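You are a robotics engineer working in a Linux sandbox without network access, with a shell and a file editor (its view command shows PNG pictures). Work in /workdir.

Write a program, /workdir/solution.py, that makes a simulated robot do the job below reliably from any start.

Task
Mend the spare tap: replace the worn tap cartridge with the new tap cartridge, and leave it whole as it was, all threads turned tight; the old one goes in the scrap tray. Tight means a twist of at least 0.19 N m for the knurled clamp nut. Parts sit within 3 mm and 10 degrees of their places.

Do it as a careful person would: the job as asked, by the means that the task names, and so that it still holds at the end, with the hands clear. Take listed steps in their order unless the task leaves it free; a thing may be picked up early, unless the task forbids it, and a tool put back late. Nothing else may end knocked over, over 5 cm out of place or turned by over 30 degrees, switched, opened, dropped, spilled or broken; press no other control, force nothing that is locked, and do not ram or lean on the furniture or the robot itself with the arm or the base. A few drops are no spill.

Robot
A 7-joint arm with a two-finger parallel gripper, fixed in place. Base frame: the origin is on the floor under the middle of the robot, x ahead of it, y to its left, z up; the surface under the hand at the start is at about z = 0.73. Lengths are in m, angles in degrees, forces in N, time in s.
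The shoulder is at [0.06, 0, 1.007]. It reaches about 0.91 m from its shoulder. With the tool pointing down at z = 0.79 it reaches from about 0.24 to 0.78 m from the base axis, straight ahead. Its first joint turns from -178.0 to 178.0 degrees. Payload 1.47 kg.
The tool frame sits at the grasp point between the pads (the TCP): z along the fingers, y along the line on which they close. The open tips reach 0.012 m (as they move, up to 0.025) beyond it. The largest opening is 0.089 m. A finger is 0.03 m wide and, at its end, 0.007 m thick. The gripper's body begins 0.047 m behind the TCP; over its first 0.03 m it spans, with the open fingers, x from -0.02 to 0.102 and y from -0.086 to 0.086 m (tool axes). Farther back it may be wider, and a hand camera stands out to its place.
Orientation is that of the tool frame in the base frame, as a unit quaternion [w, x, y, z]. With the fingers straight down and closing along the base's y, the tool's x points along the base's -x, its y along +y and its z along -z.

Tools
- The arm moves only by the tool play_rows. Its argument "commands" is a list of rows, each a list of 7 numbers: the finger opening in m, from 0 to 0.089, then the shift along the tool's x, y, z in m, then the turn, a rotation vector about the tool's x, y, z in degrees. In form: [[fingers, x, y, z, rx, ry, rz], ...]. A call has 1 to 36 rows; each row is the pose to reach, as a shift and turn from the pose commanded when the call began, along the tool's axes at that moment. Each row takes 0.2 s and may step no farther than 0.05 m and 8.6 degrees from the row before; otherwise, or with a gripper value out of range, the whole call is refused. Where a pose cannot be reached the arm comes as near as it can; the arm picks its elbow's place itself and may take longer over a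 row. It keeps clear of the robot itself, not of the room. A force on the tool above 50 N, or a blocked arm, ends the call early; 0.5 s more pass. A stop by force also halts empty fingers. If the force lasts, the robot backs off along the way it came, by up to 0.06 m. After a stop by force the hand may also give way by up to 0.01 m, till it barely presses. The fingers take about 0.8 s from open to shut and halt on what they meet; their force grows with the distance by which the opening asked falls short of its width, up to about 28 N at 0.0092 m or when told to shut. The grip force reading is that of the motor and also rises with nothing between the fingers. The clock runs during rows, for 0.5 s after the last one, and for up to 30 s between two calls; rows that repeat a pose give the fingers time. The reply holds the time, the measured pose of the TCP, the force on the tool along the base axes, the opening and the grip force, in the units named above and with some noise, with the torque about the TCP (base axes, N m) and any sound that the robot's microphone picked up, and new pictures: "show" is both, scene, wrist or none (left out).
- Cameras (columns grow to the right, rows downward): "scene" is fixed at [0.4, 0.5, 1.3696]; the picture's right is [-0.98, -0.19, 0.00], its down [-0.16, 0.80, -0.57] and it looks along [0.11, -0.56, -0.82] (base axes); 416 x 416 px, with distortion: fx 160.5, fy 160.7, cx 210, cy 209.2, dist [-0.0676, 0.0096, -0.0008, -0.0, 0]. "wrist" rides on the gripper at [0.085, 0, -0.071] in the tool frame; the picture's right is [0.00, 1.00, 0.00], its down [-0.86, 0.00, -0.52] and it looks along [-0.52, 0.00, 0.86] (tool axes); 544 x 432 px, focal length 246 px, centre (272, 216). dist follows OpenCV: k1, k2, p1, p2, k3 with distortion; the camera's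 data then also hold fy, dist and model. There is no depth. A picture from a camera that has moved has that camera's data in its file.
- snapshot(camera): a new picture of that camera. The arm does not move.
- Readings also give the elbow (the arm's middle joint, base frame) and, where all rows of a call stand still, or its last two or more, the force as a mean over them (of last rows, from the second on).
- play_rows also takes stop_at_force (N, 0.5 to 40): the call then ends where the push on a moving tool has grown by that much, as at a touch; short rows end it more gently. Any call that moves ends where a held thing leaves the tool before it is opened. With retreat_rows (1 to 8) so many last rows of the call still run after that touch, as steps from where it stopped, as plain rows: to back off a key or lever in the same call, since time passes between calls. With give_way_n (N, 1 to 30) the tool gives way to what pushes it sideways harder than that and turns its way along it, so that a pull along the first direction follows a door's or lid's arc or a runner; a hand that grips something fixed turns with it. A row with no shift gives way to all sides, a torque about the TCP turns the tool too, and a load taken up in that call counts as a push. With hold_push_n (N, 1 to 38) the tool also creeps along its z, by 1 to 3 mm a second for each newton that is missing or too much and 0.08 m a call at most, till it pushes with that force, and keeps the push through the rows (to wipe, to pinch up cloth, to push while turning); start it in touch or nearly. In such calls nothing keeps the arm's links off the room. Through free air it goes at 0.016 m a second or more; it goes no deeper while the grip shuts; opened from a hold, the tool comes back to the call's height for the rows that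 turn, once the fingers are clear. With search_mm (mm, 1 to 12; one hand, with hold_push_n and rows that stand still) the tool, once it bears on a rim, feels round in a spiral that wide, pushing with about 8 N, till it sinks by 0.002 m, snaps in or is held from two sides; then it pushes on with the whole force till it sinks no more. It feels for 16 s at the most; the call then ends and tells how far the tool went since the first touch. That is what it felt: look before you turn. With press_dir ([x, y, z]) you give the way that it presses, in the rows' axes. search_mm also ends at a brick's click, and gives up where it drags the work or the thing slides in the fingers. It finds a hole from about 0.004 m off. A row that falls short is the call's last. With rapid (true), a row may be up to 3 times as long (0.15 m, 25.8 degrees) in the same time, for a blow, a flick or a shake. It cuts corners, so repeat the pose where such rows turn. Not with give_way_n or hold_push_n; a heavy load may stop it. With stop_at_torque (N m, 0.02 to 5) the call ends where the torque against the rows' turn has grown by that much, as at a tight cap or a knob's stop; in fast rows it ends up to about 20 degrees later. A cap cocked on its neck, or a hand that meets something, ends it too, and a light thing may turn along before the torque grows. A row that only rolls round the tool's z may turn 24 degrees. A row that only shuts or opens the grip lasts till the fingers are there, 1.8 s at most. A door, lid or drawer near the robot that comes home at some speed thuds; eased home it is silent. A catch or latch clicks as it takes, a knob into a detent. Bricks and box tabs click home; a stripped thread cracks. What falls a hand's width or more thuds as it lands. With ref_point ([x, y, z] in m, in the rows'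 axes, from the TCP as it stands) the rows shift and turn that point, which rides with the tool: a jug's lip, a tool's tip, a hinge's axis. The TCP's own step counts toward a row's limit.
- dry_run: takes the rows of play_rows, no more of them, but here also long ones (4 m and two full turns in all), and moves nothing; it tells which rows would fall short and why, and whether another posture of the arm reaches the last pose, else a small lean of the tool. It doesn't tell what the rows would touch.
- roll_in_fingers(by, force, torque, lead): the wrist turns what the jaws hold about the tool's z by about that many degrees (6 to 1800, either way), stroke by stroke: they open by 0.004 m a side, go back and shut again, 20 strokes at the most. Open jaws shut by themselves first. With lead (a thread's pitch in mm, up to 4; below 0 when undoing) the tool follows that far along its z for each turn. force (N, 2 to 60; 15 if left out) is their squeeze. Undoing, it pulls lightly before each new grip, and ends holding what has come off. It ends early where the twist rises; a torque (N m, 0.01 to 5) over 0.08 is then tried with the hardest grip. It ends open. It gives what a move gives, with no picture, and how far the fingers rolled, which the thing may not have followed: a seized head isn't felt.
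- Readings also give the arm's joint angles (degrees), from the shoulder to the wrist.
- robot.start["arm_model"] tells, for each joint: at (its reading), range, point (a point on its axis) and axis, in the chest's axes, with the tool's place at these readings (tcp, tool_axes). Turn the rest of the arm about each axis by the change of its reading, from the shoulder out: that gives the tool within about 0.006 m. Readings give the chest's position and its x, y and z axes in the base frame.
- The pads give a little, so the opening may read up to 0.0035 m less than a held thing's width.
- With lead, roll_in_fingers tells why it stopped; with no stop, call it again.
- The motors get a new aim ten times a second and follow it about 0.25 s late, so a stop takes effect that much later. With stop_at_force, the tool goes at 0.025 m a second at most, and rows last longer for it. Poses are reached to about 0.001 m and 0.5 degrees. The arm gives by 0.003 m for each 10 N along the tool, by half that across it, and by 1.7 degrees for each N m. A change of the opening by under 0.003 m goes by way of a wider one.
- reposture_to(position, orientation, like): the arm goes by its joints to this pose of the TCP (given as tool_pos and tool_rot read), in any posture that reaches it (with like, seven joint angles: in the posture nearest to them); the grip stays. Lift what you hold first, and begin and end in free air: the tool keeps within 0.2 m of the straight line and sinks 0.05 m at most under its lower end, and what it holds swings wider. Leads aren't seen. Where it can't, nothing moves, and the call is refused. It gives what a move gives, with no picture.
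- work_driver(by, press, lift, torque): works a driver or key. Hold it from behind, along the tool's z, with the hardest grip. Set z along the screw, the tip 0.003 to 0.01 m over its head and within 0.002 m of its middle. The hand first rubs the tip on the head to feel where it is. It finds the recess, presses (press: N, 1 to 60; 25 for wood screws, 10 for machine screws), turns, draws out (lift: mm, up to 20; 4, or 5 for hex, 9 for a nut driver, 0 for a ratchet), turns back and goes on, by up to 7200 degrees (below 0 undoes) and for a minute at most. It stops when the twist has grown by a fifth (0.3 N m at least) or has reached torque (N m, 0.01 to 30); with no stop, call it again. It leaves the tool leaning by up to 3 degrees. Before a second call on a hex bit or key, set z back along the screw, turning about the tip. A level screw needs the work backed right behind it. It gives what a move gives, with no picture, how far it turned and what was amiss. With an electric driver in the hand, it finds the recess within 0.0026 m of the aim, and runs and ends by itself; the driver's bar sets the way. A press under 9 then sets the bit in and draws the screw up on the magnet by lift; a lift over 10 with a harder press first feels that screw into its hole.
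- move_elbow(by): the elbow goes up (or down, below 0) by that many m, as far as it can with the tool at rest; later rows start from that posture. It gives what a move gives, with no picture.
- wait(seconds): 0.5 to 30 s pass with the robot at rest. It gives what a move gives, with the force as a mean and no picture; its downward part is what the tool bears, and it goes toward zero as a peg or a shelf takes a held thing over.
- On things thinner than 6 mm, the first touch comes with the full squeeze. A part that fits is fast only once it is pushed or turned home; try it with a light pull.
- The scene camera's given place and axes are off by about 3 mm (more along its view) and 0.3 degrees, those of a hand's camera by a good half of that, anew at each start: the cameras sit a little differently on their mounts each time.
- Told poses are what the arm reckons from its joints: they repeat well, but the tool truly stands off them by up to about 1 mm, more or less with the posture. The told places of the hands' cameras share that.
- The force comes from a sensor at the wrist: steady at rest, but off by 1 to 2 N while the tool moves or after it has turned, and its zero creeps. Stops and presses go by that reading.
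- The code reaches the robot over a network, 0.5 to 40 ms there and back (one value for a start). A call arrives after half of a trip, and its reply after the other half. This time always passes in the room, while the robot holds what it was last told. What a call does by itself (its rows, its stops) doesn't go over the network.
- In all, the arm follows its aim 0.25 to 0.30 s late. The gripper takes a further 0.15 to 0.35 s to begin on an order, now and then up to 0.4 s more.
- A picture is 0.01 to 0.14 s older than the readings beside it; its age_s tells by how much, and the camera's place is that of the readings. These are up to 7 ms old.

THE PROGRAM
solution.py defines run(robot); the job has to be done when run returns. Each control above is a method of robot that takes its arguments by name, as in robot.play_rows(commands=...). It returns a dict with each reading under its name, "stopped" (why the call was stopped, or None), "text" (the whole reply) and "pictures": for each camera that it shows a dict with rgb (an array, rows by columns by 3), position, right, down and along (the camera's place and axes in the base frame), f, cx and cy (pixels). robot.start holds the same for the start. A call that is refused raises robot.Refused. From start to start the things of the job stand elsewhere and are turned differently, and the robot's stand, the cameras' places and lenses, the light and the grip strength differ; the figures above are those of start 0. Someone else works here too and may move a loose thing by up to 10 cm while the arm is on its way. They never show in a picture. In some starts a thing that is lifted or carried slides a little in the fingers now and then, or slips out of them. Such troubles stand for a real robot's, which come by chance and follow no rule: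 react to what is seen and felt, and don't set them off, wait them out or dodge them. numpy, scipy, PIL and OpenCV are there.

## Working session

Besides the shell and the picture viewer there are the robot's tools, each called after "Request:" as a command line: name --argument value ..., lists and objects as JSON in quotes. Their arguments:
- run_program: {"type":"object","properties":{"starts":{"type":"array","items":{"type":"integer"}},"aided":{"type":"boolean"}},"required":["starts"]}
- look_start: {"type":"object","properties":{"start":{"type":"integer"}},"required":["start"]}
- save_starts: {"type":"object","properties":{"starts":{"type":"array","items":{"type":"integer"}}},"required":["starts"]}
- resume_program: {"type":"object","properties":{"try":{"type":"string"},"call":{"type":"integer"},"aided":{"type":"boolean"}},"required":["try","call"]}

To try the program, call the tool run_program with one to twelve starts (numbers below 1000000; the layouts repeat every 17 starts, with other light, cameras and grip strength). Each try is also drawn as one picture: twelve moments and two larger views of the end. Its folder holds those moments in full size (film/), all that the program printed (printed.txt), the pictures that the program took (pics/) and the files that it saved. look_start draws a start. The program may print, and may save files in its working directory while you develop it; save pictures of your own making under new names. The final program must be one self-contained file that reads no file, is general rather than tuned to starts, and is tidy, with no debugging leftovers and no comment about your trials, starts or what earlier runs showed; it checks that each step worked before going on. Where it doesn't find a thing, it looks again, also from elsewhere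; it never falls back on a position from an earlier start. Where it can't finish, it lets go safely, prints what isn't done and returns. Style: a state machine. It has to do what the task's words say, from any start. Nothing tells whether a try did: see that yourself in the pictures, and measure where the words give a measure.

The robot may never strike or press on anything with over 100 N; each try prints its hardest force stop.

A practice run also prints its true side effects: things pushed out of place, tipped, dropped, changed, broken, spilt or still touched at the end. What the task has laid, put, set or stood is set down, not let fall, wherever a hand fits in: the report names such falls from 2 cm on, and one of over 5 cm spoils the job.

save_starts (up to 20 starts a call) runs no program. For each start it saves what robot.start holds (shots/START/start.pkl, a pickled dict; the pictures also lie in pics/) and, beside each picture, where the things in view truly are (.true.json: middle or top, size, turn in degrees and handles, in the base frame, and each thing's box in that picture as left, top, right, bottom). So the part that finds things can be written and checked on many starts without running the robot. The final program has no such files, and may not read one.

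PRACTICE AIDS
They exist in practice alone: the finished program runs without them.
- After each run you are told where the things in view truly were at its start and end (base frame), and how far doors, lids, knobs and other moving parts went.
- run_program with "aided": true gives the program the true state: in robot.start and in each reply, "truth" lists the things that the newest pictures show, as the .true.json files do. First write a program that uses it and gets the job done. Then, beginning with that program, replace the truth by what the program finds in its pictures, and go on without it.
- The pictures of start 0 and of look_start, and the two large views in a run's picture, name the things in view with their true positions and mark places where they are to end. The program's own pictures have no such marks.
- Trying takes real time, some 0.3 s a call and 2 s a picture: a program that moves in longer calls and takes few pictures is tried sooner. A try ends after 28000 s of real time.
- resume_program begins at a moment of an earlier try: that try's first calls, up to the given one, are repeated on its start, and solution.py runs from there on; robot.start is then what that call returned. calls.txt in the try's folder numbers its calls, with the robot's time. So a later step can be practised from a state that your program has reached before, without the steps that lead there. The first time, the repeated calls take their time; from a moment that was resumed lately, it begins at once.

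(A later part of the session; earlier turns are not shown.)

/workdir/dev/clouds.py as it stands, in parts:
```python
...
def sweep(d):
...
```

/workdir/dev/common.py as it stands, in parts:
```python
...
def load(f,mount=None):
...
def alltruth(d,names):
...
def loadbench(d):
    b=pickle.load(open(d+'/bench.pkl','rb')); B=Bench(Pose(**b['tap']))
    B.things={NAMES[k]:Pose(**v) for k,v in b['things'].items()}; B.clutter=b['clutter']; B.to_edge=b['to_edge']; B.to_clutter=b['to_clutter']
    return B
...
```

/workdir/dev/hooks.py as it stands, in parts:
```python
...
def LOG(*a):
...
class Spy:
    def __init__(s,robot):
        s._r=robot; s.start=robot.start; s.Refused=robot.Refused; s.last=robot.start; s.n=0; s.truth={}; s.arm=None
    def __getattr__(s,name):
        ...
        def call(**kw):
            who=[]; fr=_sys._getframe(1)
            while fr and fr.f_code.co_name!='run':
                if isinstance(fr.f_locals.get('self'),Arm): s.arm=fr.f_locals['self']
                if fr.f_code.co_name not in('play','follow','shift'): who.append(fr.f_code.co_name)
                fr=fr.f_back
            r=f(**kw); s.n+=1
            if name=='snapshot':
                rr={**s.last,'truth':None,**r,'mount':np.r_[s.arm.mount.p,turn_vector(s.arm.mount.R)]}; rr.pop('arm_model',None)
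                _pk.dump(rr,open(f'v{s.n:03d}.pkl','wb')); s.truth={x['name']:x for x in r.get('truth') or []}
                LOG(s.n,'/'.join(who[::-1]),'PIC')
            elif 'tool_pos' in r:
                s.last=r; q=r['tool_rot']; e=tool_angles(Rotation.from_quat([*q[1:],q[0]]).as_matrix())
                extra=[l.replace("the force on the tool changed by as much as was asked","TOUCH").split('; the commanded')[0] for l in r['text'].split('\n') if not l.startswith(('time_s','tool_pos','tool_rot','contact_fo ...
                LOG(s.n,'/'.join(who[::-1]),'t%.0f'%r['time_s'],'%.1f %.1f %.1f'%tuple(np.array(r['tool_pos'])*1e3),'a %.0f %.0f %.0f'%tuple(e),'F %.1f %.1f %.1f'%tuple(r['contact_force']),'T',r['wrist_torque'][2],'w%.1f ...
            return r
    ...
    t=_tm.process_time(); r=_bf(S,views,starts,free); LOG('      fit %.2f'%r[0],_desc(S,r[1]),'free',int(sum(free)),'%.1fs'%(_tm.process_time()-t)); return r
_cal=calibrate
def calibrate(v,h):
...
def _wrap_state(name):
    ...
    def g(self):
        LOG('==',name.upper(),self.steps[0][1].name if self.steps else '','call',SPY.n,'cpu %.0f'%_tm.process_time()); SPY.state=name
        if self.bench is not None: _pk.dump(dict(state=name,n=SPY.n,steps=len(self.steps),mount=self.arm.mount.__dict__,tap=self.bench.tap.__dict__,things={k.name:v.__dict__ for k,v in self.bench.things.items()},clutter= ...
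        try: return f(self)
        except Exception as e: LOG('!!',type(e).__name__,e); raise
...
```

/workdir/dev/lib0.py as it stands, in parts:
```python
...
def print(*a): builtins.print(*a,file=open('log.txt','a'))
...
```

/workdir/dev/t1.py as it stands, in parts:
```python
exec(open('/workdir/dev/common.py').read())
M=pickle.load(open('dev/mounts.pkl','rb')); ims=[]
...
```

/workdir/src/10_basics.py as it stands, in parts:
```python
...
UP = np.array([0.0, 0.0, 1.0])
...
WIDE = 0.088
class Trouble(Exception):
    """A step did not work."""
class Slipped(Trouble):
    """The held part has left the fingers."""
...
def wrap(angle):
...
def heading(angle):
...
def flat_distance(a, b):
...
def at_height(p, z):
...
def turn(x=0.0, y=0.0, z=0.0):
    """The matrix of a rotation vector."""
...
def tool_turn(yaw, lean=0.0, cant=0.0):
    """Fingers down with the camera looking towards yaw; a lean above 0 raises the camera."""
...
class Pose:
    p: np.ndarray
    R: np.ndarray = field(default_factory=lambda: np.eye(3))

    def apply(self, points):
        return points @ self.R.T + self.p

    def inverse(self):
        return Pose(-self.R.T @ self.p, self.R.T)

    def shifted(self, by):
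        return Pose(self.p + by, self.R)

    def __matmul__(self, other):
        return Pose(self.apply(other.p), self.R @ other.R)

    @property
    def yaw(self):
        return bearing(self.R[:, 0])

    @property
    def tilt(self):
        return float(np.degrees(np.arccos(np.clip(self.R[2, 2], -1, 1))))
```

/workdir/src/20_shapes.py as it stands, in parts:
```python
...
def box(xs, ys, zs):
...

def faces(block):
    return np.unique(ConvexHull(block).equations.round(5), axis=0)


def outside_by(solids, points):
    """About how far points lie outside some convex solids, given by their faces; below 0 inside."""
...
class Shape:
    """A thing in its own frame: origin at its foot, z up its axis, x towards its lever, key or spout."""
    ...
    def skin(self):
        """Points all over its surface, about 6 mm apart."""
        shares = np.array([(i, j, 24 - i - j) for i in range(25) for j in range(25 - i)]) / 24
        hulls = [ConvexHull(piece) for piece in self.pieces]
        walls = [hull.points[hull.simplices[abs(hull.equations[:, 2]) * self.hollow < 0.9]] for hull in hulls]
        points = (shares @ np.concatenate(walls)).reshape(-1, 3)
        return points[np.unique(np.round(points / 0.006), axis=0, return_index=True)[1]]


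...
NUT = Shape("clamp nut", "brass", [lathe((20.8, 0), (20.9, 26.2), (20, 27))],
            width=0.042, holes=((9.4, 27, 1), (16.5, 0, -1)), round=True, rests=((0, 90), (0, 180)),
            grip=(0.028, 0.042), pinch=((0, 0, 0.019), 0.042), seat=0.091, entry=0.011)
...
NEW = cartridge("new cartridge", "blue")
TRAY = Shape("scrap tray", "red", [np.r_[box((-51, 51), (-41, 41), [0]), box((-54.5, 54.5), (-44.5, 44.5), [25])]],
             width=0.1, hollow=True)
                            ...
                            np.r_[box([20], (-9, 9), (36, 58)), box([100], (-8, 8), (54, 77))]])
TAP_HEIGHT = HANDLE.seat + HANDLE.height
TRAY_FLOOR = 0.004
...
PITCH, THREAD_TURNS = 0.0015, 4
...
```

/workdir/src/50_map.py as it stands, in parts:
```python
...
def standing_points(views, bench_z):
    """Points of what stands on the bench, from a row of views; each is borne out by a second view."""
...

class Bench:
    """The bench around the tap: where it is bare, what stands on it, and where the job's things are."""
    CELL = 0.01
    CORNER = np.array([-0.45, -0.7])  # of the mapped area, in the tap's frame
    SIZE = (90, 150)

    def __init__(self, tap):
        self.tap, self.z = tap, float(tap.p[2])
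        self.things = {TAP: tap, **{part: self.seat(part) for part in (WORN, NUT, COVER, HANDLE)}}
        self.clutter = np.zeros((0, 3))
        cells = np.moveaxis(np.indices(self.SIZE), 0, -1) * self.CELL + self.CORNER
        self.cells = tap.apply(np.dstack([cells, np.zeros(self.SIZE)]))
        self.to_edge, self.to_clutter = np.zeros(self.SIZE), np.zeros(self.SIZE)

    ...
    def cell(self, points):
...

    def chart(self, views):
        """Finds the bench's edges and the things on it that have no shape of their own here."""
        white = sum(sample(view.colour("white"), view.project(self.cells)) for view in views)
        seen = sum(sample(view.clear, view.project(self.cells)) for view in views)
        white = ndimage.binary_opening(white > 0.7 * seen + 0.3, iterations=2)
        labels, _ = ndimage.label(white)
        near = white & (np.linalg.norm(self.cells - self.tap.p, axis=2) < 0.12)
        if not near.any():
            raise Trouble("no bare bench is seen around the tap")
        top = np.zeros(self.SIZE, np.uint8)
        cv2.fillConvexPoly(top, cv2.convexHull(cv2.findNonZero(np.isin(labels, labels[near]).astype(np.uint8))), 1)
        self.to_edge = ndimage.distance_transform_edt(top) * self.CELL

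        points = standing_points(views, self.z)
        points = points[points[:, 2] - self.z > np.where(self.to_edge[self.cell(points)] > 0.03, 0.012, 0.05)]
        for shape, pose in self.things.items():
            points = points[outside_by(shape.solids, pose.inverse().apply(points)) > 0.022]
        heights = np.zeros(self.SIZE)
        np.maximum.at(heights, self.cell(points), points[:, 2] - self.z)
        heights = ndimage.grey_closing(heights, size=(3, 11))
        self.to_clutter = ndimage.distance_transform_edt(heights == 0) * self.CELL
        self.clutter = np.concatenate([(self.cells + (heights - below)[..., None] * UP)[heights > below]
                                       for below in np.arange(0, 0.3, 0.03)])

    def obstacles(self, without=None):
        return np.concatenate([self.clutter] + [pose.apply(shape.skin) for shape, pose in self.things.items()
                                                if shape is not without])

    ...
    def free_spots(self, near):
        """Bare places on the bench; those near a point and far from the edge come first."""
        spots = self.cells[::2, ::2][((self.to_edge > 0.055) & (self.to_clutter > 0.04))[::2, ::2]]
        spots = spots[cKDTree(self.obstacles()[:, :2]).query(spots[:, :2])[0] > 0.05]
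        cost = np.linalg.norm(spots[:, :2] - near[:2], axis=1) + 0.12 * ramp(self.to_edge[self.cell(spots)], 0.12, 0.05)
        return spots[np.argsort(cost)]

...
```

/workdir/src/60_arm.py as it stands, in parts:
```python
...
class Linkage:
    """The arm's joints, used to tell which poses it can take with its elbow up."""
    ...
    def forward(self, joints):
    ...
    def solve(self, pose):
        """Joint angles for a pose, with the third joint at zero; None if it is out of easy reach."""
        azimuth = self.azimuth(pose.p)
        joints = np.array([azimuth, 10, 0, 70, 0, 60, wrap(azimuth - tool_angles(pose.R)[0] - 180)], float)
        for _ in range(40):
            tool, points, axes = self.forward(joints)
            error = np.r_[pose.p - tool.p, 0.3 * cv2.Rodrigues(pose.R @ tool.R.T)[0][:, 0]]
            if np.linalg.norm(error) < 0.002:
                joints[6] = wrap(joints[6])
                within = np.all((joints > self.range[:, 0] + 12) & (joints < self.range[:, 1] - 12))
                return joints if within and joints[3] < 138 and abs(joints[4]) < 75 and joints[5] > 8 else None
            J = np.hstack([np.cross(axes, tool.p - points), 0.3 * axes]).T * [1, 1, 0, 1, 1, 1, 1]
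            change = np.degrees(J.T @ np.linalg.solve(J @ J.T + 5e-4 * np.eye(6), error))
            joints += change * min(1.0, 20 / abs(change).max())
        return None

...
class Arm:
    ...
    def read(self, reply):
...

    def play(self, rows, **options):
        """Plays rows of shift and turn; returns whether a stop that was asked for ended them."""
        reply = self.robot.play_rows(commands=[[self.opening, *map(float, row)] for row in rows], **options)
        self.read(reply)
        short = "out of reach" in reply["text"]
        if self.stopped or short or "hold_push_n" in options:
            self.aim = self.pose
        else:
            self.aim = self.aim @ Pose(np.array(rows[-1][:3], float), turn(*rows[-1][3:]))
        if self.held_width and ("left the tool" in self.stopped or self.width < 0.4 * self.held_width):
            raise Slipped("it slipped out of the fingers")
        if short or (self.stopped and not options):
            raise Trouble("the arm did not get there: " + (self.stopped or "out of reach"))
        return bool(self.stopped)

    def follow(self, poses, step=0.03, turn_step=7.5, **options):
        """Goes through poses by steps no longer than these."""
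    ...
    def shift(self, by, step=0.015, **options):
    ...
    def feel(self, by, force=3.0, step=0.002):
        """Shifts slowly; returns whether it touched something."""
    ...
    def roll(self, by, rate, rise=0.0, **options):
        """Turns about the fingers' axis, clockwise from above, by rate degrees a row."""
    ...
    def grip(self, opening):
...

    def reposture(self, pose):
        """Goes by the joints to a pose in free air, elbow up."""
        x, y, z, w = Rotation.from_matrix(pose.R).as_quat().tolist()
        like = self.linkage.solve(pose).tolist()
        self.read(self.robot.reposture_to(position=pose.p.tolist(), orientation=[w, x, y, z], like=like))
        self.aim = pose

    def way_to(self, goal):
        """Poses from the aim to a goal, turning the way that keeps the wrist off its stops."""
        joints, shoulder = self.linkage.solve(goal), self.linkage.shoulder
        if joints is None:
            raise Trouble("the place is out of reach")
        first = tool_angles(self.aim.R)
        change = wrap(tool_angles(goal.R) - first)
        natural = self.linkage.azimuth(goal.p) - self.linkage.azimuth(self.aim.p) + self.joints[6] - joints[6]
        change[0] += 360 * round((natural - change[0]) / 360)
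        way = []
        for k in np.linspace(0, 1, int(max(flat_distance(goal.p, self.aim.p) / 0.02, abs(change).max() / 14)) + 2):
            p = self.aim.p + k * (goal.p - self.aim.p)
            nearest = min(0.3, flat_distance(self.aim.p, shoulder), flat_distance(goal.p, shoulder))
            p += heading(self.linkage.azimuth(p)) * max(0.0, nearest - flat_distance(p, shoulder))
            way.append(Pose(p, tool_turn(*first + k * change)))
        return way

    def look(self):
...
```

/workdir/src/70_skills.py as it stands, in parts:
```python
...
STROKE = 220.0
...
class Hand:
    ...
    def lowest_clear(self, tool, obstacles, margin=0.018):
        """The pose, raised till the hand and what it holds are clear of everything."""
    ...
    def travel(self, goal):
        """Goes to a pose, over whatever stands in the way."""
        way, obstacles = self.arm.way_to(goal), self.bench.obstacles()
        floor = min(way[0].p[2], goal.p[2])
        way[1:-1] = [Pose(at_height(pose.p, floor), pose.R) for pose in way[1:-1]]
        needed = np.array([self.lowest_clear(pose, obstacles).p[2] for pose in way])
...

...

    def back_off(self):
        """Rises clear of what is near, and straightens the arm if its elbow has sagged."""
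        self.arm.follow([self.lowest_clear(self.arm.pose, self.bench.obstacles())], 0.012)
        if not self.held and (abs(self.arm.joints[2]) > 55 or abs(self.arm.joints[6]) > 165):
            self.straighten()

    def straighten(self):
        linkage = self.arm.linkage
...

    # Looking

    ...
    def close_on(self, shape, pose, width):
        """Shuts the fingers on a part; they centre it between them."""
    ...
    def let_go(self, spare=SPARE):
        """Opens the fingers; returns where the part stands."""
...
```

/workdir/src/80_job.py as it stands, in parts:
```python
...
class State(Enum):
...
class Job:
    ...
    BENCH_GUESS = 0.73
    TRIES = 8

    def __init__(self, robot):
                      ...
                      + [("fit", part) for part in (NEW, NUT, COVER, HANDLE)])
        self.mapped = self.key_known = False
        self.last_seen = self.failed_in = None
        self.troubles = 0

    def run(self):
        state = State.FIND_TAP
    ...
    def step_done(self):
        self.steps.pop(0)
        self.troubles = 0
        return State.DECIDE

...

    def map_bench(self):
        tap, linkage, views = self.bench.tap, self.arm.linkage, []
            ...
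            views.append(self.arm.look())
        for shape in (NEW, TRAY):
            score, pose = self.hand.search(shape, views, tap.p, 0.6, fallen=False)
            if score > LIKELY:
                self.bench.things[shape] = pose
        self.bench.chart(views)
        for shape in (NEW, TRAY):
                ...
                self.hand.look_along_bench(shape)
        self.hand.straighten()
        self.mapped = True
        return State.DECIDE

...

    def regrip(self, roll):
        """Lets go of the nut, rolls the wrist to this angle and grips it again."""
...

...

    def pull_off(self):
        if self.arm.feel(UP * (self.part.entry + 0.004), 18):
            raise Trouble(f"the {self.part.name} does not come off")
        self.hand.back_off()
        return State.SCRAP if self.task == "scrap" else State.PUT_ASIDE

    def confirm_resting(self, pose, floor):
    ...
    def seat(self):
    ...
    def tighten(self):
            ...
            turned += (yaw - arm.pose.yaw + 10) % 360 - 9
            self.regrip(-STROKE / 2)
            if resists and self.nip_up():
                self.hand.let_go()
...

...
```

View /workdir/pics/maps.png

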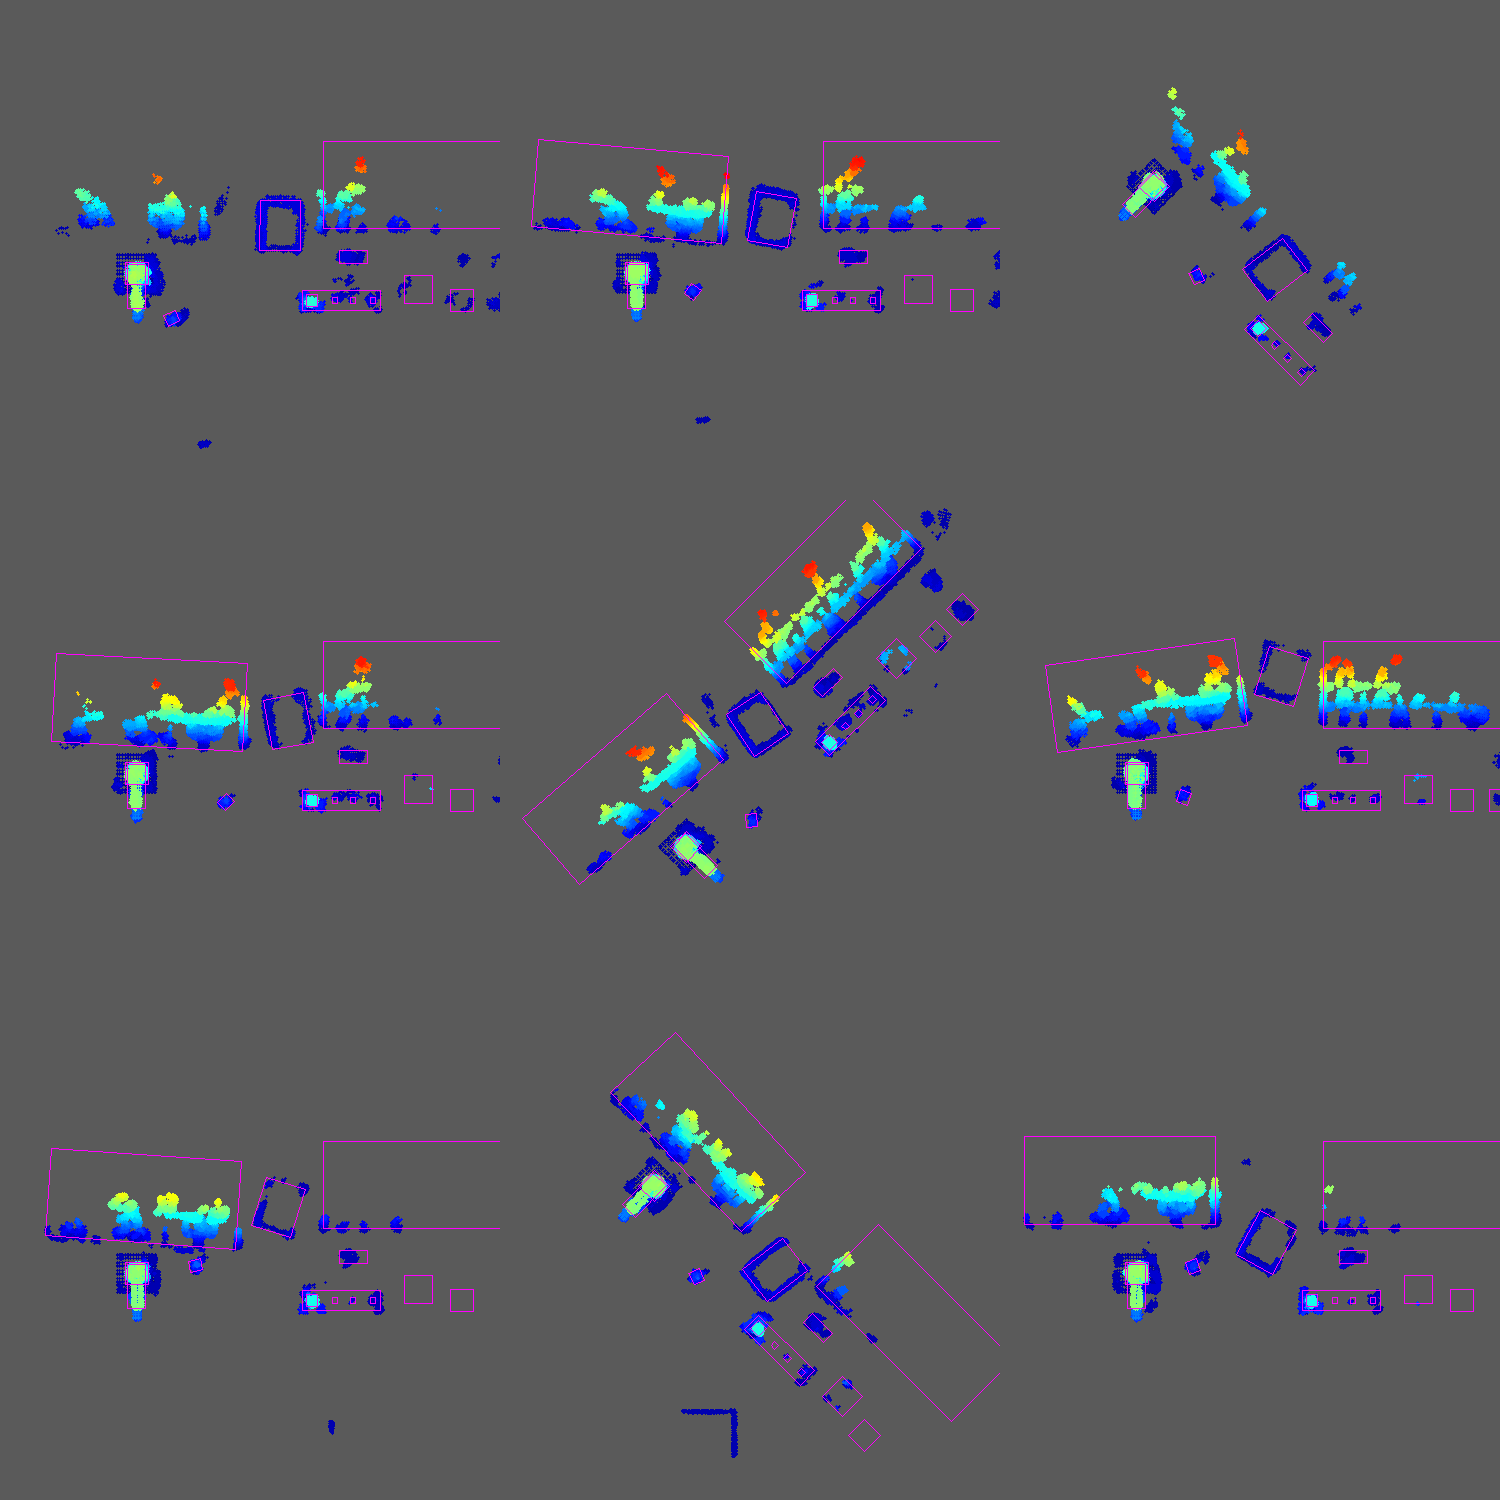

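```bash
cd /workdir; cat > dev/ed.py <<'E'
def sub(f,a,b,n=1):
    f='/workdir/'+f; s=open(f).read()
    assert s.count(a)==n,(f,s.count(a),a[:70])
    open(f,'w').write(s.replace(a,b))
def between(f,a,b,new):
    f='/workdir/'+f; s=open(f).read(); assert s.count(a)==1,(f,s.count(a),a)
    i=s.index(a); j=s.index(b,i+1) if b else len(s)
    open(f,'w').write(s[:i]+new+s[j:])
BA,SH,VI,FI,MA,AR,SK,JO,HO='src/10_basics.py src/20_shapes.py src/30_view.py src/40_fit.py src/50_map.py src/60_arm.py src/70_skills.py src/80_job.py dev/hooks.py'.split()
E
cat > /tmp/e.py <<'E'
import sys; sys.path.insert(0,'/workdir/dev')
from ed import *
sub(SH,'''TAP_HEIGHT =''','''LEAFLET = Shape("leaflet", "white", [np.r_[box((4, -197), (-215, 215), [0]), box((-133, -143), (-215, 215), [270])]],
                width=0.42)
LEAFLET_SLOPE = 0.51  # how far its face leans back for each metre of height
TAP_HEIGHT =''')
sub(SH,'''        points = (shares @ np.concatenate(walls)).reshape(-1, 3)
        return points[np.unique(np.round(points / 0.006), axis=0, return_index=True)[1]]
''','''        return thinned((shares @ np.concatenate(walls)).reshape(-1, 3), 0.006)
''')
sub(SH,'''def faces(''','''def thinned(points, spacing):
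    return points[np.unique(np.round(points / spacing), axis=0, return_index=True)[1]]


def faces(''')
sub(MA,'''class Bench:''','''def sloping_face(points, frame):
    """The largest unbroken group of points that lie on a leaflet facing along a frame's x, and where its foot is."""
    local = frame.inverse().apply(points)
    feet = local[:, 0] + LEAFLET_SLOPE * local[:, 2]
    counts, bins = np.histogram(feet, np.arange(-0.5, 0.3, 0.002))
    foot = bins[ndimage.gaussian_filter1d(counts.astype(float), 1.5).argmax()] + 0.001
    on_face = np.array([i for i in np.argsort(local[:, 1]) if abs(feet[i] - foot) < 0.005], int)
    group = max(np.split(on_face, 1 + np.flatnonzero(np.diff(local[on_face, 1]) > 0.12)), key=len)
    return local[group], foot, frame


def find_leaflets(points, tap, middle):
    """Poses of the leaflets. Only their print shows, so each is placed by the end nearer to the middle of the views."""
    points, poses = thinned(points[points[:, 2] > tap.p[2] + 0.03], 0.006), []
    frames = [Pose(tap.p, turn(z=tap.yaw + yaw)) for yaw in range(-40, 41)]
    while len(poses) < 4:
        face, foot, frame = max((sloping_face(points, frame) for frame in frames), key=lambda found: len(found[0]))
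        if len(face) < 50 or np.ptp(face[:, 2]) < 0.09:
            break
        ends = face[[2, -3], 1] + np.array([1, -1]) * LEAFLET.width / 2
        side = ends[np.argmin(abs(face[[2, -3], 1] - frame.inverse().apply(middle)[1]))]
        poses.append(frame @ Pose(np.array([foot, side, 0])))
        points = points[outside_by(LEAFLET.solids, poses[-1].inverse().apply(points)) > 0.012]
    return poses


class Bench:''')
E
python /tmp/e.py; cat > /tmp/a.py <<'E'
import sys; sys.path.insert(0,'dev')
from common import *
for f in sorted(glob.glob('runs/01[34]*/cloud.pkl')):
    P,T,tr=pickle.load(open(f,'rb')); T=Pose(**T); t=time.time()
    o=f
    for L in find_leaflets(P,T,T.apply(np.array([0,0.2,0]))):
        c=L.apply(np.array([-0.0965,0,0]))
        xs=[x for k,x in tr.items() if 'leaflet' in k and flat_distance(x['centre'],c)<0.3]
        if xs:
            x=xs[0]; e=turn(z=x['yaw']-90).T@(c-x['centre']); o+=' | %s %.0f %.0f yaw %.0f'%(x['name'][:4],e[0]*1e3,e[1]*1e3,wrap(L.yaw-x['yaw']+90))
            Q=Pose(at_height(x['centre'],.73),turn(z=x['yaw']-90)).inverse().apply(P); Q=Q[(abs(Q[:,1])<.21)&(Q[:,2]>.03)&(abs(Q[:,0]+.51*Q[:,2]-.0965)<.02)]
            o+=' '+str(np.polyfit(Q[:,2],Q[:,0],1))
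        else: o+=' | ? %s'%T.inverse().apply(c)
    print(o,'%.1f'%(time.time()-t))
st=pickle.load(open('shots/0/start.pkl','rb')); L=Linkage(st)
for J in ([-20,20,54,113,-28,53,-108],):
  for f in ('runs/014_start10/v273.pkl','runs/014_start10/v343.pkl','runs/014_start10/v534.pkl','runs/014_start2/v160.pkl','runs/014_start2/v046.pkl'):
    J=np.array(pickle.load(open(f,'rb'))['joint angles']); P=L.forward(J)[0]; G=L.solve(P)
    if G is None: print('none',J); continue
    print(J,G.round(),[ (np.round((L.forward(J+k*(G-J))[0].p-P.p)*1e3)).tolist() for k in (.5,)])
E
python /tmp/a.py
```

```text
runs/013_start12/cloud.pkl | ? [-0.1892 -0.047   0.    ] | disp -3 -125 yaw -1 [-0.6049  0.1043] | ? [ 0.0326 -0.1176  0.    ] 0.7
runs/013_start14/cloud.pkl | tap  -1 9 yaw 0 [-0.5734  0.1003] | disp -1 -5 yaw -1 [-0.5538  0.0969] | ? [ 0.0935 -0.1604  0.    ] | tap  241 -50 yaw 31 [-0.5734  0.1003] 0.5
runs/013_start2/cloud.pkl | ? [-0.1774  0.0056  0.    ] 0.2
runs/013_start3/cloud.pkl | tap  -4 6 yaw 1 [-0.5759  0.0975] | disp -7 -5 yaw 0 [-0.5639  0.0943] | ? [ 0.0763 -0.1765  0.    ] 0.5
runs/013_start5/cloud.pkl | disp 1 -7 yaw 0 [-0.5832  0.1038] | tap  2 8 yaw 0 [-0.5914  0.1054] | tap  244 -47 yaw 21 [-0.5914  0.1054] 0.7
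runs/013_start9/cloud.pkl | tap  -13 6 yaw 0 [-0.5612  0.0892] | disp -11 -6 yaw -1 [-0.5683  0.0912] | tap  106 -131 yaw -13 [-0.5612  0.0892] 0.7
runs/014_start10/cloud.pkl | tap  -5 8 yaw 0 [-0.5703  0.0986] | tap  196 -81 yaw 34 [-0.5703  0.0986] 0.3
runs/014_start2/cloud.pkl | tap  -1 6 yaw 2 [-0.5829  0.1009] | disp 28 -5 yaw -10 [-0.5856  0.0993] | tap  200 -180 yaw 15 [-0.5829  0.1009] 0.5
runs/014_start6/cloud.pkl | tap  -1 9 yaw 2 [-0.5841  0.0992] | tap  163 74 yaw 34 [-0.5841  0.0992] 0.5
[ 29.3  11.1   6.4 109.8  -1.7  58.7  36.3] [ 35.  11.   0. 110.  -0.  59.  35.] [[-0.0, -0.0, -0.0]]
[ 151.8  -14.3 -128.7  125.6  -15.4   46.4  131.9] [ 22.   9.   0. 126.   0.  45. 121.] [[20.0, -0.0, 86.0]]
[  14.9   43.6   42.6   86.9  -31.3   62.7 -101.9] [  46.   35.    0.   88.    0.   57. -120.] [[-11.0, -4.0, -22.0]]
[ -46.    11.6   39.9  127.7  -11.2   43.8 -111.5] [  -7.    9.    0.  128.   -0.   43. -119.] [[-3.0, 0.0, -6.0]]
[  43.4   -3.4  -48.2  106.6    5.5   82.1 -130.6] [  -6.   -2.    0.  107.    8.   82. -133.] [[-1.0, 0.0, 2.0]]
```

```bash
cd /workdir; cat > /tmp/e.py <<'E'
import sys; sys.path.insert(0,'/workdir/dev')
from ed import *
sub(SH,'''box((4, -197), (-215, 215), [0]), box((-133, -143), (-215, 215), [270])]],
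                width=0.42)
LEAFLET_SLOPE = 0.51 ''','''box((2, -200), (-210, 210), [0]), box((-154, -166), (-210, 210), [270])]],
                width=0.42)
LEAFLET_SLOPE = 0.577 ''')
between(MA,'''        points = standing_points(views, self.z)''','''    def obstacles''','''        points = np.concatenate([standing_points(row, self.z) for row in rows])
        points = points[points[:, 2] - self.z > np.where(self.to_edge[self.cell(points)] > 0.03, 0.012, 0.05)]
        for shape, pose in self.things.items():
            points = points[outside_by(shape.solids, pose.inverse().apply(points)) > 0.022]
        leaflets = find_leaflets(points, self.tap, np.mean([view.tool.p for view in views], axis=0))
        for pose in leaflets:
            points = points[outside_by(LEAFLET.solids, pose.inverse().apply(points)) > 0.012]
        heights = np.zeros(self.SIZE)
        np.maximum.at(heights, self.cell(points), points[:, 2] - self.z)
        heights = ndimage.grey_closing(heights, size=(3, 5))
        columns = [(self.cells + (heights - below)[..., None] * UP)[heights > below] for below in np.arange(0, 0.3, 0.02)]
        self.clutter = np.concatenate(columns + [pose.apply(LEAFLET.skin) for pose in leaflets])

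''')
sub(MA,'''    def chart(self, views):
        """Finds the bench's edges and the things on it that have no shape of their own here."""
''','''    def chart(self, rows):
        """Finds the bench's edges and the things on it that are not the job's, from rows of views."""
        views = sum(rows, [])
''')
sub(MA,'''self.to_edge, self.to_clutter = np.zeros(self.SIZE), np.zeros(self.SIZE)''','''self.to_edge = np.zeros(self.SIZE)''')
sub(MA,'''[((self.to_edge > 0.055) & (self.to_clutter > 0.04))[::2, ::2]]''','''[self.to_edge[::2, ::2] > 0.055]''')
sub(HO,',to_clutter=self.bench.to_clutter','')
sub('dev/common.py',"; B.to_clutter=b['to_clutter']",'')
sub(HO,'''            r=f(**kw); s.n+=1
''','''            if s.n>=1100: raise RuntimeError('too many calls')
            r=f(**kw); s.n+=1
''')
sub(AR,'joints[3] < 138','joints[3] < 162')
between(AR,'''    def reposture(self''','''    def way_to''','''    def reposture(self, pose, like=None):
        """Goes by the joints to a pose in free air, in the posture nearest to these angles or else elbow up."""
        x, y, z, w = Rotation.from_matrix(pose.R).as_quat().tolist()
        like = self.linkage.solve(pose) if like is None else like
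        self.read(self.robot.reposture_to(position=pose.p.tolist(), orientation=[w, x, y, z], like=like.tolist()))
        self.aim = self.pose if self.stopped else pose
        self.check_hold()
        if self.stopped:
            raise Trouble("the arm did not get there: " + self.stopped)

    def raise_elbow(self):
        """Brings the elbow, which swings aside as the wrist rolls, up again by steps so short that the tool stays."""
        now, upright = self.joints, self.linkage.solve(self.aim)
        if upright is not None and abs(now[2]) > 35 and abs(upright[6] - now[6]) < 90:
            stray = np.linalg.norm(self.linkage.forward((now + upright) / 2)[0].p - self.aim.p)
            for k in np.linspace(0, 1, int(np.sqrt(stray / 0.003)) + 2)[1:]:
                self.reposture(self.aim, now + k * (upright - now))

''')
sub(AR,'''        if self.held_width and ("left the tool" in self.stopped or self.width < 0.4 * self.held_width):
            raise Slipped("it slipped out of the fingers")
''','''        self.check_hold()
''')
sub(AR,'''    def play(self''','''    def check_hold(self):
        if self.held_width and ("left the tool" in self.stopped or self.width < 0.4 * self.held_width):
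            raise Slipped("it slipped out of the fingers")

    def play(self''')
sub(SK,'''        way, obstacles = self.arm.way_to(goal), self.bench.obstacles()
''','''        self.arm.raise_elbow()
        way, obstacles = self.arm.way_to(goal), self.bench.obstacles()
''')
between(SK,'''    def back_off''','''    # Looking''','''    def back_off(self):
        """Rises clear of what is near."""
        self.arm.follow([self.lowest_clear(self.arm.pose.shifted(UP * 0.01), self.bench.obstacles())], 0.012)

''')
between(JO,'''    def map_bench''','''        for shape in (NEW, TRAY):
            score''','''    def sweep(self, sides, lean, opening):
        """A row of views along the bench."""
        tap, linkage, views = self.bench.tap, self.arm.linkage, []
        self.arm.grip(opening)
        for side in sides:
            point = tap.apply(np.array([0.07, side, 0.32]))
            azimuth, radius = linkage.azimuth(point), np.clip(flat_distance(point, linkage.shoulder), 0.33, 0.6)
            yaw = azimuth + min(wrap(tap.yaw + 170 - azimuth), -30)
            self.hand.travel(Pose(at_height(linkage.shoulder + radius * heading(azimuth), point[2]), tool_turn(yaw, lean)))
            views.append(self.arm.look())
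        return views

    def map_bench(self):
        tap, sides = self.bench.tap, np.linspace(-0.15, 0.5, 11)
        rows = [self.sweep(sides, 10, WIDE), self.sweep(sides[::-1] + 0.03, -10, 0.0)]
        views = sum(rows, [])
''')
sub(JO,'self.bench.chart(views)','self.bench.chart(rows)')
sub(JO,'''        self.hand.straighten()
        self.mapped''','''        self.mapped''')
sub(JO,'''        self.hand.back_off()
        self.hand.straighten()
''','''        self.hand.travel(Pose(self.bench.tap.apply(np.array([0.1, 0, 0.33])), self.arm.aim.R))
''')
between(JO,'''    def regrip''','''    def pull_off''','''    def regrip(self, roll, place):
        """Lets go of the nut, rolls the wrist to this angle and grips it again with the TCP at a place."""
        pose = self.hand.let_go(0.012)
        self.arm.shift(place - self.arm.aim.p)
        self.arm.roll(roll - self.arm.joints[6], 20)
        self.hand.close_on(NUT, pose, NUT.grip[1])

    def unscrew(self):
        """Turns the nut up stroke by stroke, with a light pull after each."""
        first = self.arm.pose.p
        for stroke in range(1, 2 * THREAD_TURNS * 360 // int(STROKE)):
            self.arm.roll(-STROKE, 8, PITCH * STROKE / 360, stop_at_torque=1.5 if stroke == 1 else 0.3)
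            if not self.arm.feel(UP * 0.007, 9, 0.0008):
                return State.PULL_OFF
            self.regrip(STROKE / 2, first + UP * PITCH * min(stroke * STROKE / 360, THREAD_TURNS))
        raise Trouble("the clamp nut does not come off its thread")

''')
sub(JO,'''            self.regrip(-STROKE / 2)
            if resists and''','''            place = self.bench.seat(NUT).p + UP * (NUT.grip[0] + PITCH * max(0.0, THREAD_TURNS - turned / 360))
            self.regrip(-STROKE / 2, place)
            if resists and''')
sub(JO,'''                self.regrip(-STROKE / 2)
''','''                self.regrip(-STROKE / 2, place)
''')
sub(JO,'''    TRIES = 8
''','''    PATIENCE = 60  # states that one step may take
''')
between(JO,'''        self.troubles = 0

    def run''','''    @property
    def task''','''        self.effort = self.troubles = 0

    def run(self):
        state = State.FIND_TAP
        while state is not State.END:
            self.effort += 1
            if self.effort + 2 * self.troubles > self.PATIENCE:
                state = State.GIVE_UP
            try:
                state = getattr(self, state.name.lower())()
            except (Trouble, self.arm.robot.Refused) as trouble:
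                print(f"{state.name}: {trouble}")
                state = self.after_trouble(state, trouble)

    def after_trouble(self, state, trouble):
        if isinstance(trouble, Slipped):
            self.hand.held = self.arm.held_width = None
            self.last_seen = self.arm.pose.p
        self.failed_in = state
        self.troubles += 1
        return State.END if state is State.GIVE_UP else State.RECOVER

''')
sub(JO,'''        self.steps.pop(0)
        self.troubles = 0''','''        self.steps.pop(0)
        self.effort = self.troubles = 0''')
sub(HO,'''_cal=calibrate''','''_fl=find_leaflets
def find_leaflets(P,T,m):
    r=_fl(P,T,m); o=''; np.save('cloud.npy',P)
    for L in r:
        c=L.apply(np.array([-0.1,0,0])); xs=[x for k,x in SPY.alltruth.items() if 'leaflet' in k and flat_distance(x['centre'],c)<0.3]
        if xs: x=xs[0]; e=turn(z=x['yaw']-90).T@(c-x['centre']); o+=' | %s %.0f %.0f yaw %.0f'%(x['name'][:4],e[0]*1e3,e[1]*1e3,wrap(L.yaw-x['yaw']+90))
        else: o+=' | ? %s'%T.inverse().apply(c)
    LOG('      leaflets',o); return r
_cal=calibrate''')
sub(HO,"s.truth={}; s.arm=None","s.truth={}; s.alltruth={}; s.arm=None")
sub(HO,"r.get('truth') or []}\n","r.get('truth') or []}; s.alltruth.update(s.truth)\n")
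E
python /tmp/e.py; dev/build dev/hooks.py
cat > dev/sum <<'E'
#!/bin/bash
# short summary of runs: dev/sum 017
cd /workdir
for d in runs/$1_*; do echo "## $d  $(grep -c PIC $d/log.txt) pics $(grep '^==' $d/log.txt | tail -1 | sed 's/.*cpu/cpu/') $(grep -h leaflets $d/log.txt | cut -c16-)"
grep '^==\|^!!' $d/log.txt | grep -v DECIDE | awk '/^!!/{printf "[%s] ",substr($0,4,70);next}{printf "%s:%s@%s ",$2,substr($3,1,2),$(NF-2)}' | sed 's/FIND_TAP:ha@0 MEASURE_TAP:ha@[0-9]* MAP_BENCH:ha@[0-9]* //; s/GRIP_ON_TAP:\(..\)@[0-9]* \(UNSCREW:..@[0-9]* \)\?PULL_OFF:..@[0-9]* \(PUT_ASIDE\|SCRAP\):..@\([0-9]*\) /off:\1@\4 /g; s/\(FIND_KEY:..@[0-9]* \)\?PICK_UP:\(..\)@[0-9]* SEAT:..@\([0-9]*\) \(TIGHTEN:..@[0-9]* \)\?CHECK_SEAT:..@[0-9]* /fit:\2@\3 /g'; echo; done
E
chmod +x dev/sum
```

```text
(no output)
```

Request:
run_program --starts '[0,1,2,4,9,10]' --aided true

```text
start 0: the program ran to its end; ended at 729 s after 351 calls; force stops 0; side effects: none; picture: runs/017_start0/film.png
truly, at the start (base frame, m): tap cartridge middle [0.358, 0.536, 0.764], turned -17.0 degrees; tap cover middle [0.385, 0.45, 0.836], turned -90.0 degrees; tap handle middle [0.356, 0.45, 0.873], turned -90.0 degrees; scrap top [0.538, 0.146, 0.734], turned -62.0 degrees; pump barrel middle [0.325, 0.065, 0.792], turned 0.0 degrees; valve ball middle [0.325, 0.014, 0.761], turned 0.0 degrees; pump head middle [0.42, -0.026, 0.741], turned 0.0 degrees; pump spring middle [0.325, -0.026, 0.749], turned 0.0 degrees; drying block middle [0.325, -0.001, 0.752], turned 90.0 degrees; pump piston middle [0.325, -0.07, 0.759], turned 0.0 degrees; dispenser jar middle [0.35, -0.17, 0.782], turned -90.0 degrees; dispenser leaflet middle [0.579, -0.17, 0.863], turned -90.0 degrees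; scrap tray middle [0.538, 0.146, 0.742], turned -62.0 degrees
truly, at the end (base frame, m): tap cover middle [0.385, 0.45, 0.836], turned 169.0 degrees; tap handle middle [0.356, 0.45, 0.873], turned -91.0 degrees; worn tap cartridge middle [0.537, 0.146, 0.768], turned -113.0 degrees; scrap top [0.538, 0.146, 0.734], turned -62.0 degrees; tap leaflet middle [0.568, 0.497, 0.863], turned -88.0 degrees
The tap is mended and the worn cartridge is in the scrap tray.

start 1: the program ran to its end; ended at 751 s after 387 calls; force stops 0; side effects: none; picture: runs/017_start1/film.png
truly, at the start (base frame, m): tap cartridge middle [0.493, 0.181, 0.764], turned -3.0 degrees; tap cover middle [0.485, 0.3, 0.836], turned -90.0 degrees; tap handle middle [0.456, 0.3, 0.873], turned -90.0 degrees; scrap top [0.556, 0.009, 0.734], turned -109.0 degrees; pump barrel middle [0.425, -0.085, 0.792], turned 0.0 degrees; valve ball middle [0.425, -0.136, 0.761], turned 0.0 degrees; scrap tray middle [0.556, 0.009, 0.742], turned -109.0 degrees; drying block middle [0.425, -0.151, 0.752], turned 90.0 degrees; pump spring middle [0.425, -0.176, 0.749], turned 0.0 degrees; tap leaflet middle [0.658, 0.301, 0.863], turned -90.0 degrees
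truly, at the end (base frame, m): tap cover middle [0.485, 0.3, 0.836], turned 89.0 degrees; tap handle middle [0.456, 0.3, 0.873], turned -90.0 degrees; worn tap cartridge middle [0.552, 0.009, 0.768], turned -90.0 degrees; scrap top [0.556, 0.009, 0.734], turned -109.0 degrees; tap leaflet middle [0.658, 0.301, 0.863], turned -90.0 degrees
The tap is mended and the worn cartridge is in the scrap tray.

start 2: the program ran to its end; ended at 670 s after 339 calls; force stops 0; side effects: none; picture: runs/017_start2/film.png
truly, at the start (base frame, m): tap cartridge middle [0.462, -0.048, 0.764], turned 115.0 degrees; tap cover middle [0.661, 0.046, 0.836], turned -135.0 degrees; tap handle middle [0.641, 0.067, 0.873], turned -135.0 degrees; scrap top [0.477, -0.22, 0.734], turned -142.0 degrees
truly, at the end (base frame, m): tap cover middle [0.661, 0.046, 0.836], turned 133.0 degrees; tap handle middle [0.641, 0.067, 0.873], turned -136.0 degrees; worn tap cartridge middle [0.473, -0.216, 0.768], turned -135.0 degrees; scrap top [0.477, -0.22, 0.734], turned -142.0 degrees; tap leaflet middle [0.78, -0.073, 0.863], turned -137.0 degrees
The tap is mended and the worn cartridge is in the scrap tray.

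start 4: the program ran to its end; ended at 655 s after 336 calls; force stops 0; side effects: none; picture: runs/017_start4/film.png
truly, at the start (base frame, m): tap cartridge middle [0.454, -0.013, 0.764], turned 87.0 degrees; tap cover middle [0.435, 0.3, 0.836], turned -90.0 degrees; tap handle middle [0.406, 0.3, 0.873], turned -90.0 degrees; scrap top [0.586, 0.002, 0.734], turned -101.0 degrees; pump barrel middle [0.375, -0.085, 0.792], turned 0.0 degrees; valve ball middle [0.375, -0.136, 0.761], turned 0.0 degrees; drying block middle [0.375, -0.151, 0.752], turned 90.0 degrees
truly, at the end (base frame, m): tap cover middle [0.435, 0.3, 0.836], turned -59.0 degrees; tap handle middle [0.406, 0.3, 0.873], turned -90.0 degrees; worn tap cartridge middle [0.583, 0.002, 0.768], turned -90.0 degrees; scrap top [0.586, 0.002, 0.734], turned -101.0 degrees; tap leaflet middle [0.606, 0.312, 0.863], turned -84.0 degrees
The tap is mended and the worn cartridge is in the scrap tray.

start 9: the program ran to its end; ended at 492 s after 237 calls; force stops 1, the hardest at 52 N; side effects: none; picture: runs/017_start9/film.png
truly, at the start (base frame, m): tap cartridge middle [0.382, 0.346, 0.764], turned -109.0 degrees; tap cover middle [0.435, 0.45, 0.836], turned -90.0 degrees; tap handle middle [0.406, 0.45, 0.873], turned -90.0 degrees; scrap top [0.648, 0.132, 0.734], turned -107.0 degrees; tap leaflet middle [0.606, 0.429, 0.863], turned -82.0 degrees
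truly, at the end (base frame, m): tap cartridge middle [0.382, 0.346, 0.764], turned -109.0 degrees; knurled clamp nut middle [0.406, 0.631, 0.743], turned -91.0 degrees; tap cover middle [0.445, 0.332, 0.748], turned 10.0 degrees; tap handle middle [0.405, 0.552, 0.743], turned 73.0 degrees; worn tap cartridge middle [0.528, 0.138, 0.764], turned -71.0 degrees; scrap top [0.648, 0.132, 0.734], turned -107.0 degrees; pump barrel middle [0.375, 0.065, 0.792], turned 0.0 degrees; scrap tray middle [0.648, 0.132, 0.742], turned -107.0 degrees; pump head middle [0.47, -0.026, 0.741], turned 0.0 degrees; drying block middle [0.375, -0.001, 0.752], turned 90.0 degrees; tap leaflet middle [0.606, 0.429, 0.863], turned -82.0 degrees; pump piston middle [0.375, -0.07, 0.759], turned 0.0 degrees; dispenser leaflet middle [0.629, -0.17, 0.863], turned -90.0 degrees; dispenser jar middle [0.4, -0.17, 0.782], turned -90.0 degrees
SCRAP: the arm did not get there: stopped in row 11: the force on the tool passed its limit at 52 N (the readings are from after the stop); the commanded pose is now the measured one
STAND_UP: the worn cartridge did not come to rest where it should
STAND_UP: the worn cartridge did not come to rest where it should
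STAND_UP: the worn cartridge did not come to rest where it should
STAND_UP: the worn cartridge did not come to rest where it should
STAND_UP: the worn cartridge did not come to rest where it should
STAND_UP: the worn cartridge did not come to rest where it should
STAND_UP: the worn cartridge did not come to rest where it should
STAND_UP: the worn cartridge did not come to rest where it should
STAND_UP: the worn cartridge did not come to rest where it should
STAND_UP: the worn cartridge did not come to rest where it should
STAND_UP: the worn cartridge did not come to rest where it should
STAND_UP: the worn cartridge did not come to rest where it should
STAND_UP: the worn cartridge did not come to rest where it should
STAND_UP: the worn cartridge did not come to rest where it should
Not done: scrap the worn cartridge; fit the new cartridge; fit the clamp nut; fit the cover; fit the handle

start 10: the program ran to its end; ended at 699 s after 355 calls; force stops 0; side effects: none; picture: runs/017_start10/film.png
truly, at the start (base frame, m): tap cartridge middle [0.502, 0.171, 0.764], turned -168.0 degrees; tap cover middle [0.485, 0.3, 0.836], turned -90.0 degrees; tap handle middle [0.456, 0.3, 0.873], turned -90.0 degrees; scrap top [0.629, -0.012, 0.734], turned -107.0 degrees; pump barrel middle [0.425, -0.085, 0.792], turned 0.0 degrees; valve ball middle [0.425, -0.136, 0.761], turned 0.0 degrees; drying block middle [0.425, -0.151, 0.752], turned 90.0 degrees; pump spring middle [0.425, -0.176, 0.749], turned 0.0 degrees; pump piston middle [0.425, -0.22, 0.759], turned 0.0 degrees; pump head middle [0.52, -0.176, 0.741], turned 0.0 degrees; scrap tray middle [0.629, -0.012, 0.742], turned -107.0 degrees; dispenser jar middle [0.45, -0.32, 0.782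], turned -90.0 degrees
truly, at the end (base frame, m): tap cover middle [0.485, 0.3, 0.836], turned -63.0 degrees; tap handle middle [0.456, 0.3, 0.873], turned -90.0 degrees; worn tap cartridge middle [0.634, -0.004, 0.768], turned 149.0 degrees; scrap top [0.629, -0.012, 0.734], turned -107.0 degrees; tap leaflet middle [0.649, 0.285, 0.863], turned -94.0 degrees
The tap is mended and the worn cartridge is in the scrap tray.
```

```bash
cd /workdir; dev/sum 017
```

```text
## runs/017_start0  67 pics cpu 43  | disp -0 -8 yaw -0 | tap  -0 11 yaw -0
off:ha@91 off:co@107 off:cl@161 off:wo@177 SCRAP:wo@193 fit:ne@222 fit:cl@247 fit:co@315 fit:ha@333 WITHDRAW:ca@350 
## runs/017_start1  73 pics cpu 44  | tap  -0 10 yaw 1 | disp -2 -8 yaw -0
off:ha@92 off:co@108 off:cl@162 off:wo@177 FIND_KEY:ne@185 STAND_UP:ne@198 FIND_KEY:ne@212 STAND_UP:ne@225 fit:ne@248 fit:cl@272 fit:co@347 fit:ha@369 WITHDRAW:ca@386 
## runs/017_start10  74 pics cpu 45  | tap  -1 12 yaw -1 | disp 2 -8 yaw -1
off:ha@88 off:co@100 off:cl@150 off:wo@168 SCRAP:wo@172 SCRAP:wo@175 SCRAP:wo@178 SCRAP:wo@181 FIND_KEY:ne@189 STAND_UP:ne@202 fit:ne@228 fit:cl@249 fit:co@319 fit:ha@338 WITHDRAW:ca@354 
## runs/017_start2  59 pics cpu 44  | tap  1 8 yaw 1 | disp -4 -10 yaw 0
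off:ha@96 off:co@112 off:cl@163 off:wo@179 fit:ne@207 fit:cl@232 fit:co@304 fit:ha@325 WITHDRAW:ca@338 
## runs/017_start4  62 pics cpu 40  | tap  0 11 yaw 1 | disp -5 -9 yaw 1
off:ha@90 off:co@103 off:cl@154 off:wo@170 fit:ne@203 fit:cl@229 fit:co@302 fit:ha@322 WITHDRAW:ca@335 
## runs/017_start9  41 pics cpu 39  | tap  -0 11 yaw -0 | disp 3 -11 yaw -0
off:ha@92 off:co@104 off:cl@159 off:wo@175 [Trouble the arm did not get there: stopped in row 11: the force on the] RECOVER:wo@178 STAND_UP:wo@180 [Trouble the worn cartridge did not come to rest where it should] RECOVER:wo@182 STAND_UP:wo@184 [Trouble the worn cartridge did not come to rest where it should] RECOVER:wo@186 STAND_UP:wo@188 [Trouble the worn cartridge did not come to rest where it should] RECOVER:wo@190 STAND_UP:wo@192 [Trouble the worn cartridge did not come to rest where it should] RECOVER:wo@194 STAND_UP:wo@196 [Trouble the worn cartridge did not come to rest where it should] RECOVER:wo@198 STAND_UP:wo@200 [Trouble the worn cartridge did not come to rest where it should] RECOVER:wo@202 STAND_UP:wo@204 [Trouble the worn cartridge did not come to rest where it should] RECOVER:wo@206 STAND_UP:wo@208 [Trouble the worn cartridge did not come to rest where it should] RECOVER:wo@210 STAND_UP:wo@212 [Trouble the worn cartridge did not come to rest where it should] RECOVER:wo@214 STAND_UP:wo@216 [Trouble the worn cartridge did not come to rest where it should] RECOVER:wo@218 STAND_UP:wo@220 [Trouble the worn cartridge did not come to rest where it should] RECOVER:wo@222 STAND_UP:wo@224 [Trouble the worn cartridge did not come to rest where it should] RECOVER:wo@226 STAND_UP:wo@228 [Trouble the worn cartridge did not come to rest where it should] RECOVER:wo@230 STAND_UP:wo@232 [Trouble the worn cartridge did not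 come to rest where it should] GIVE_UP:wo@234 
```

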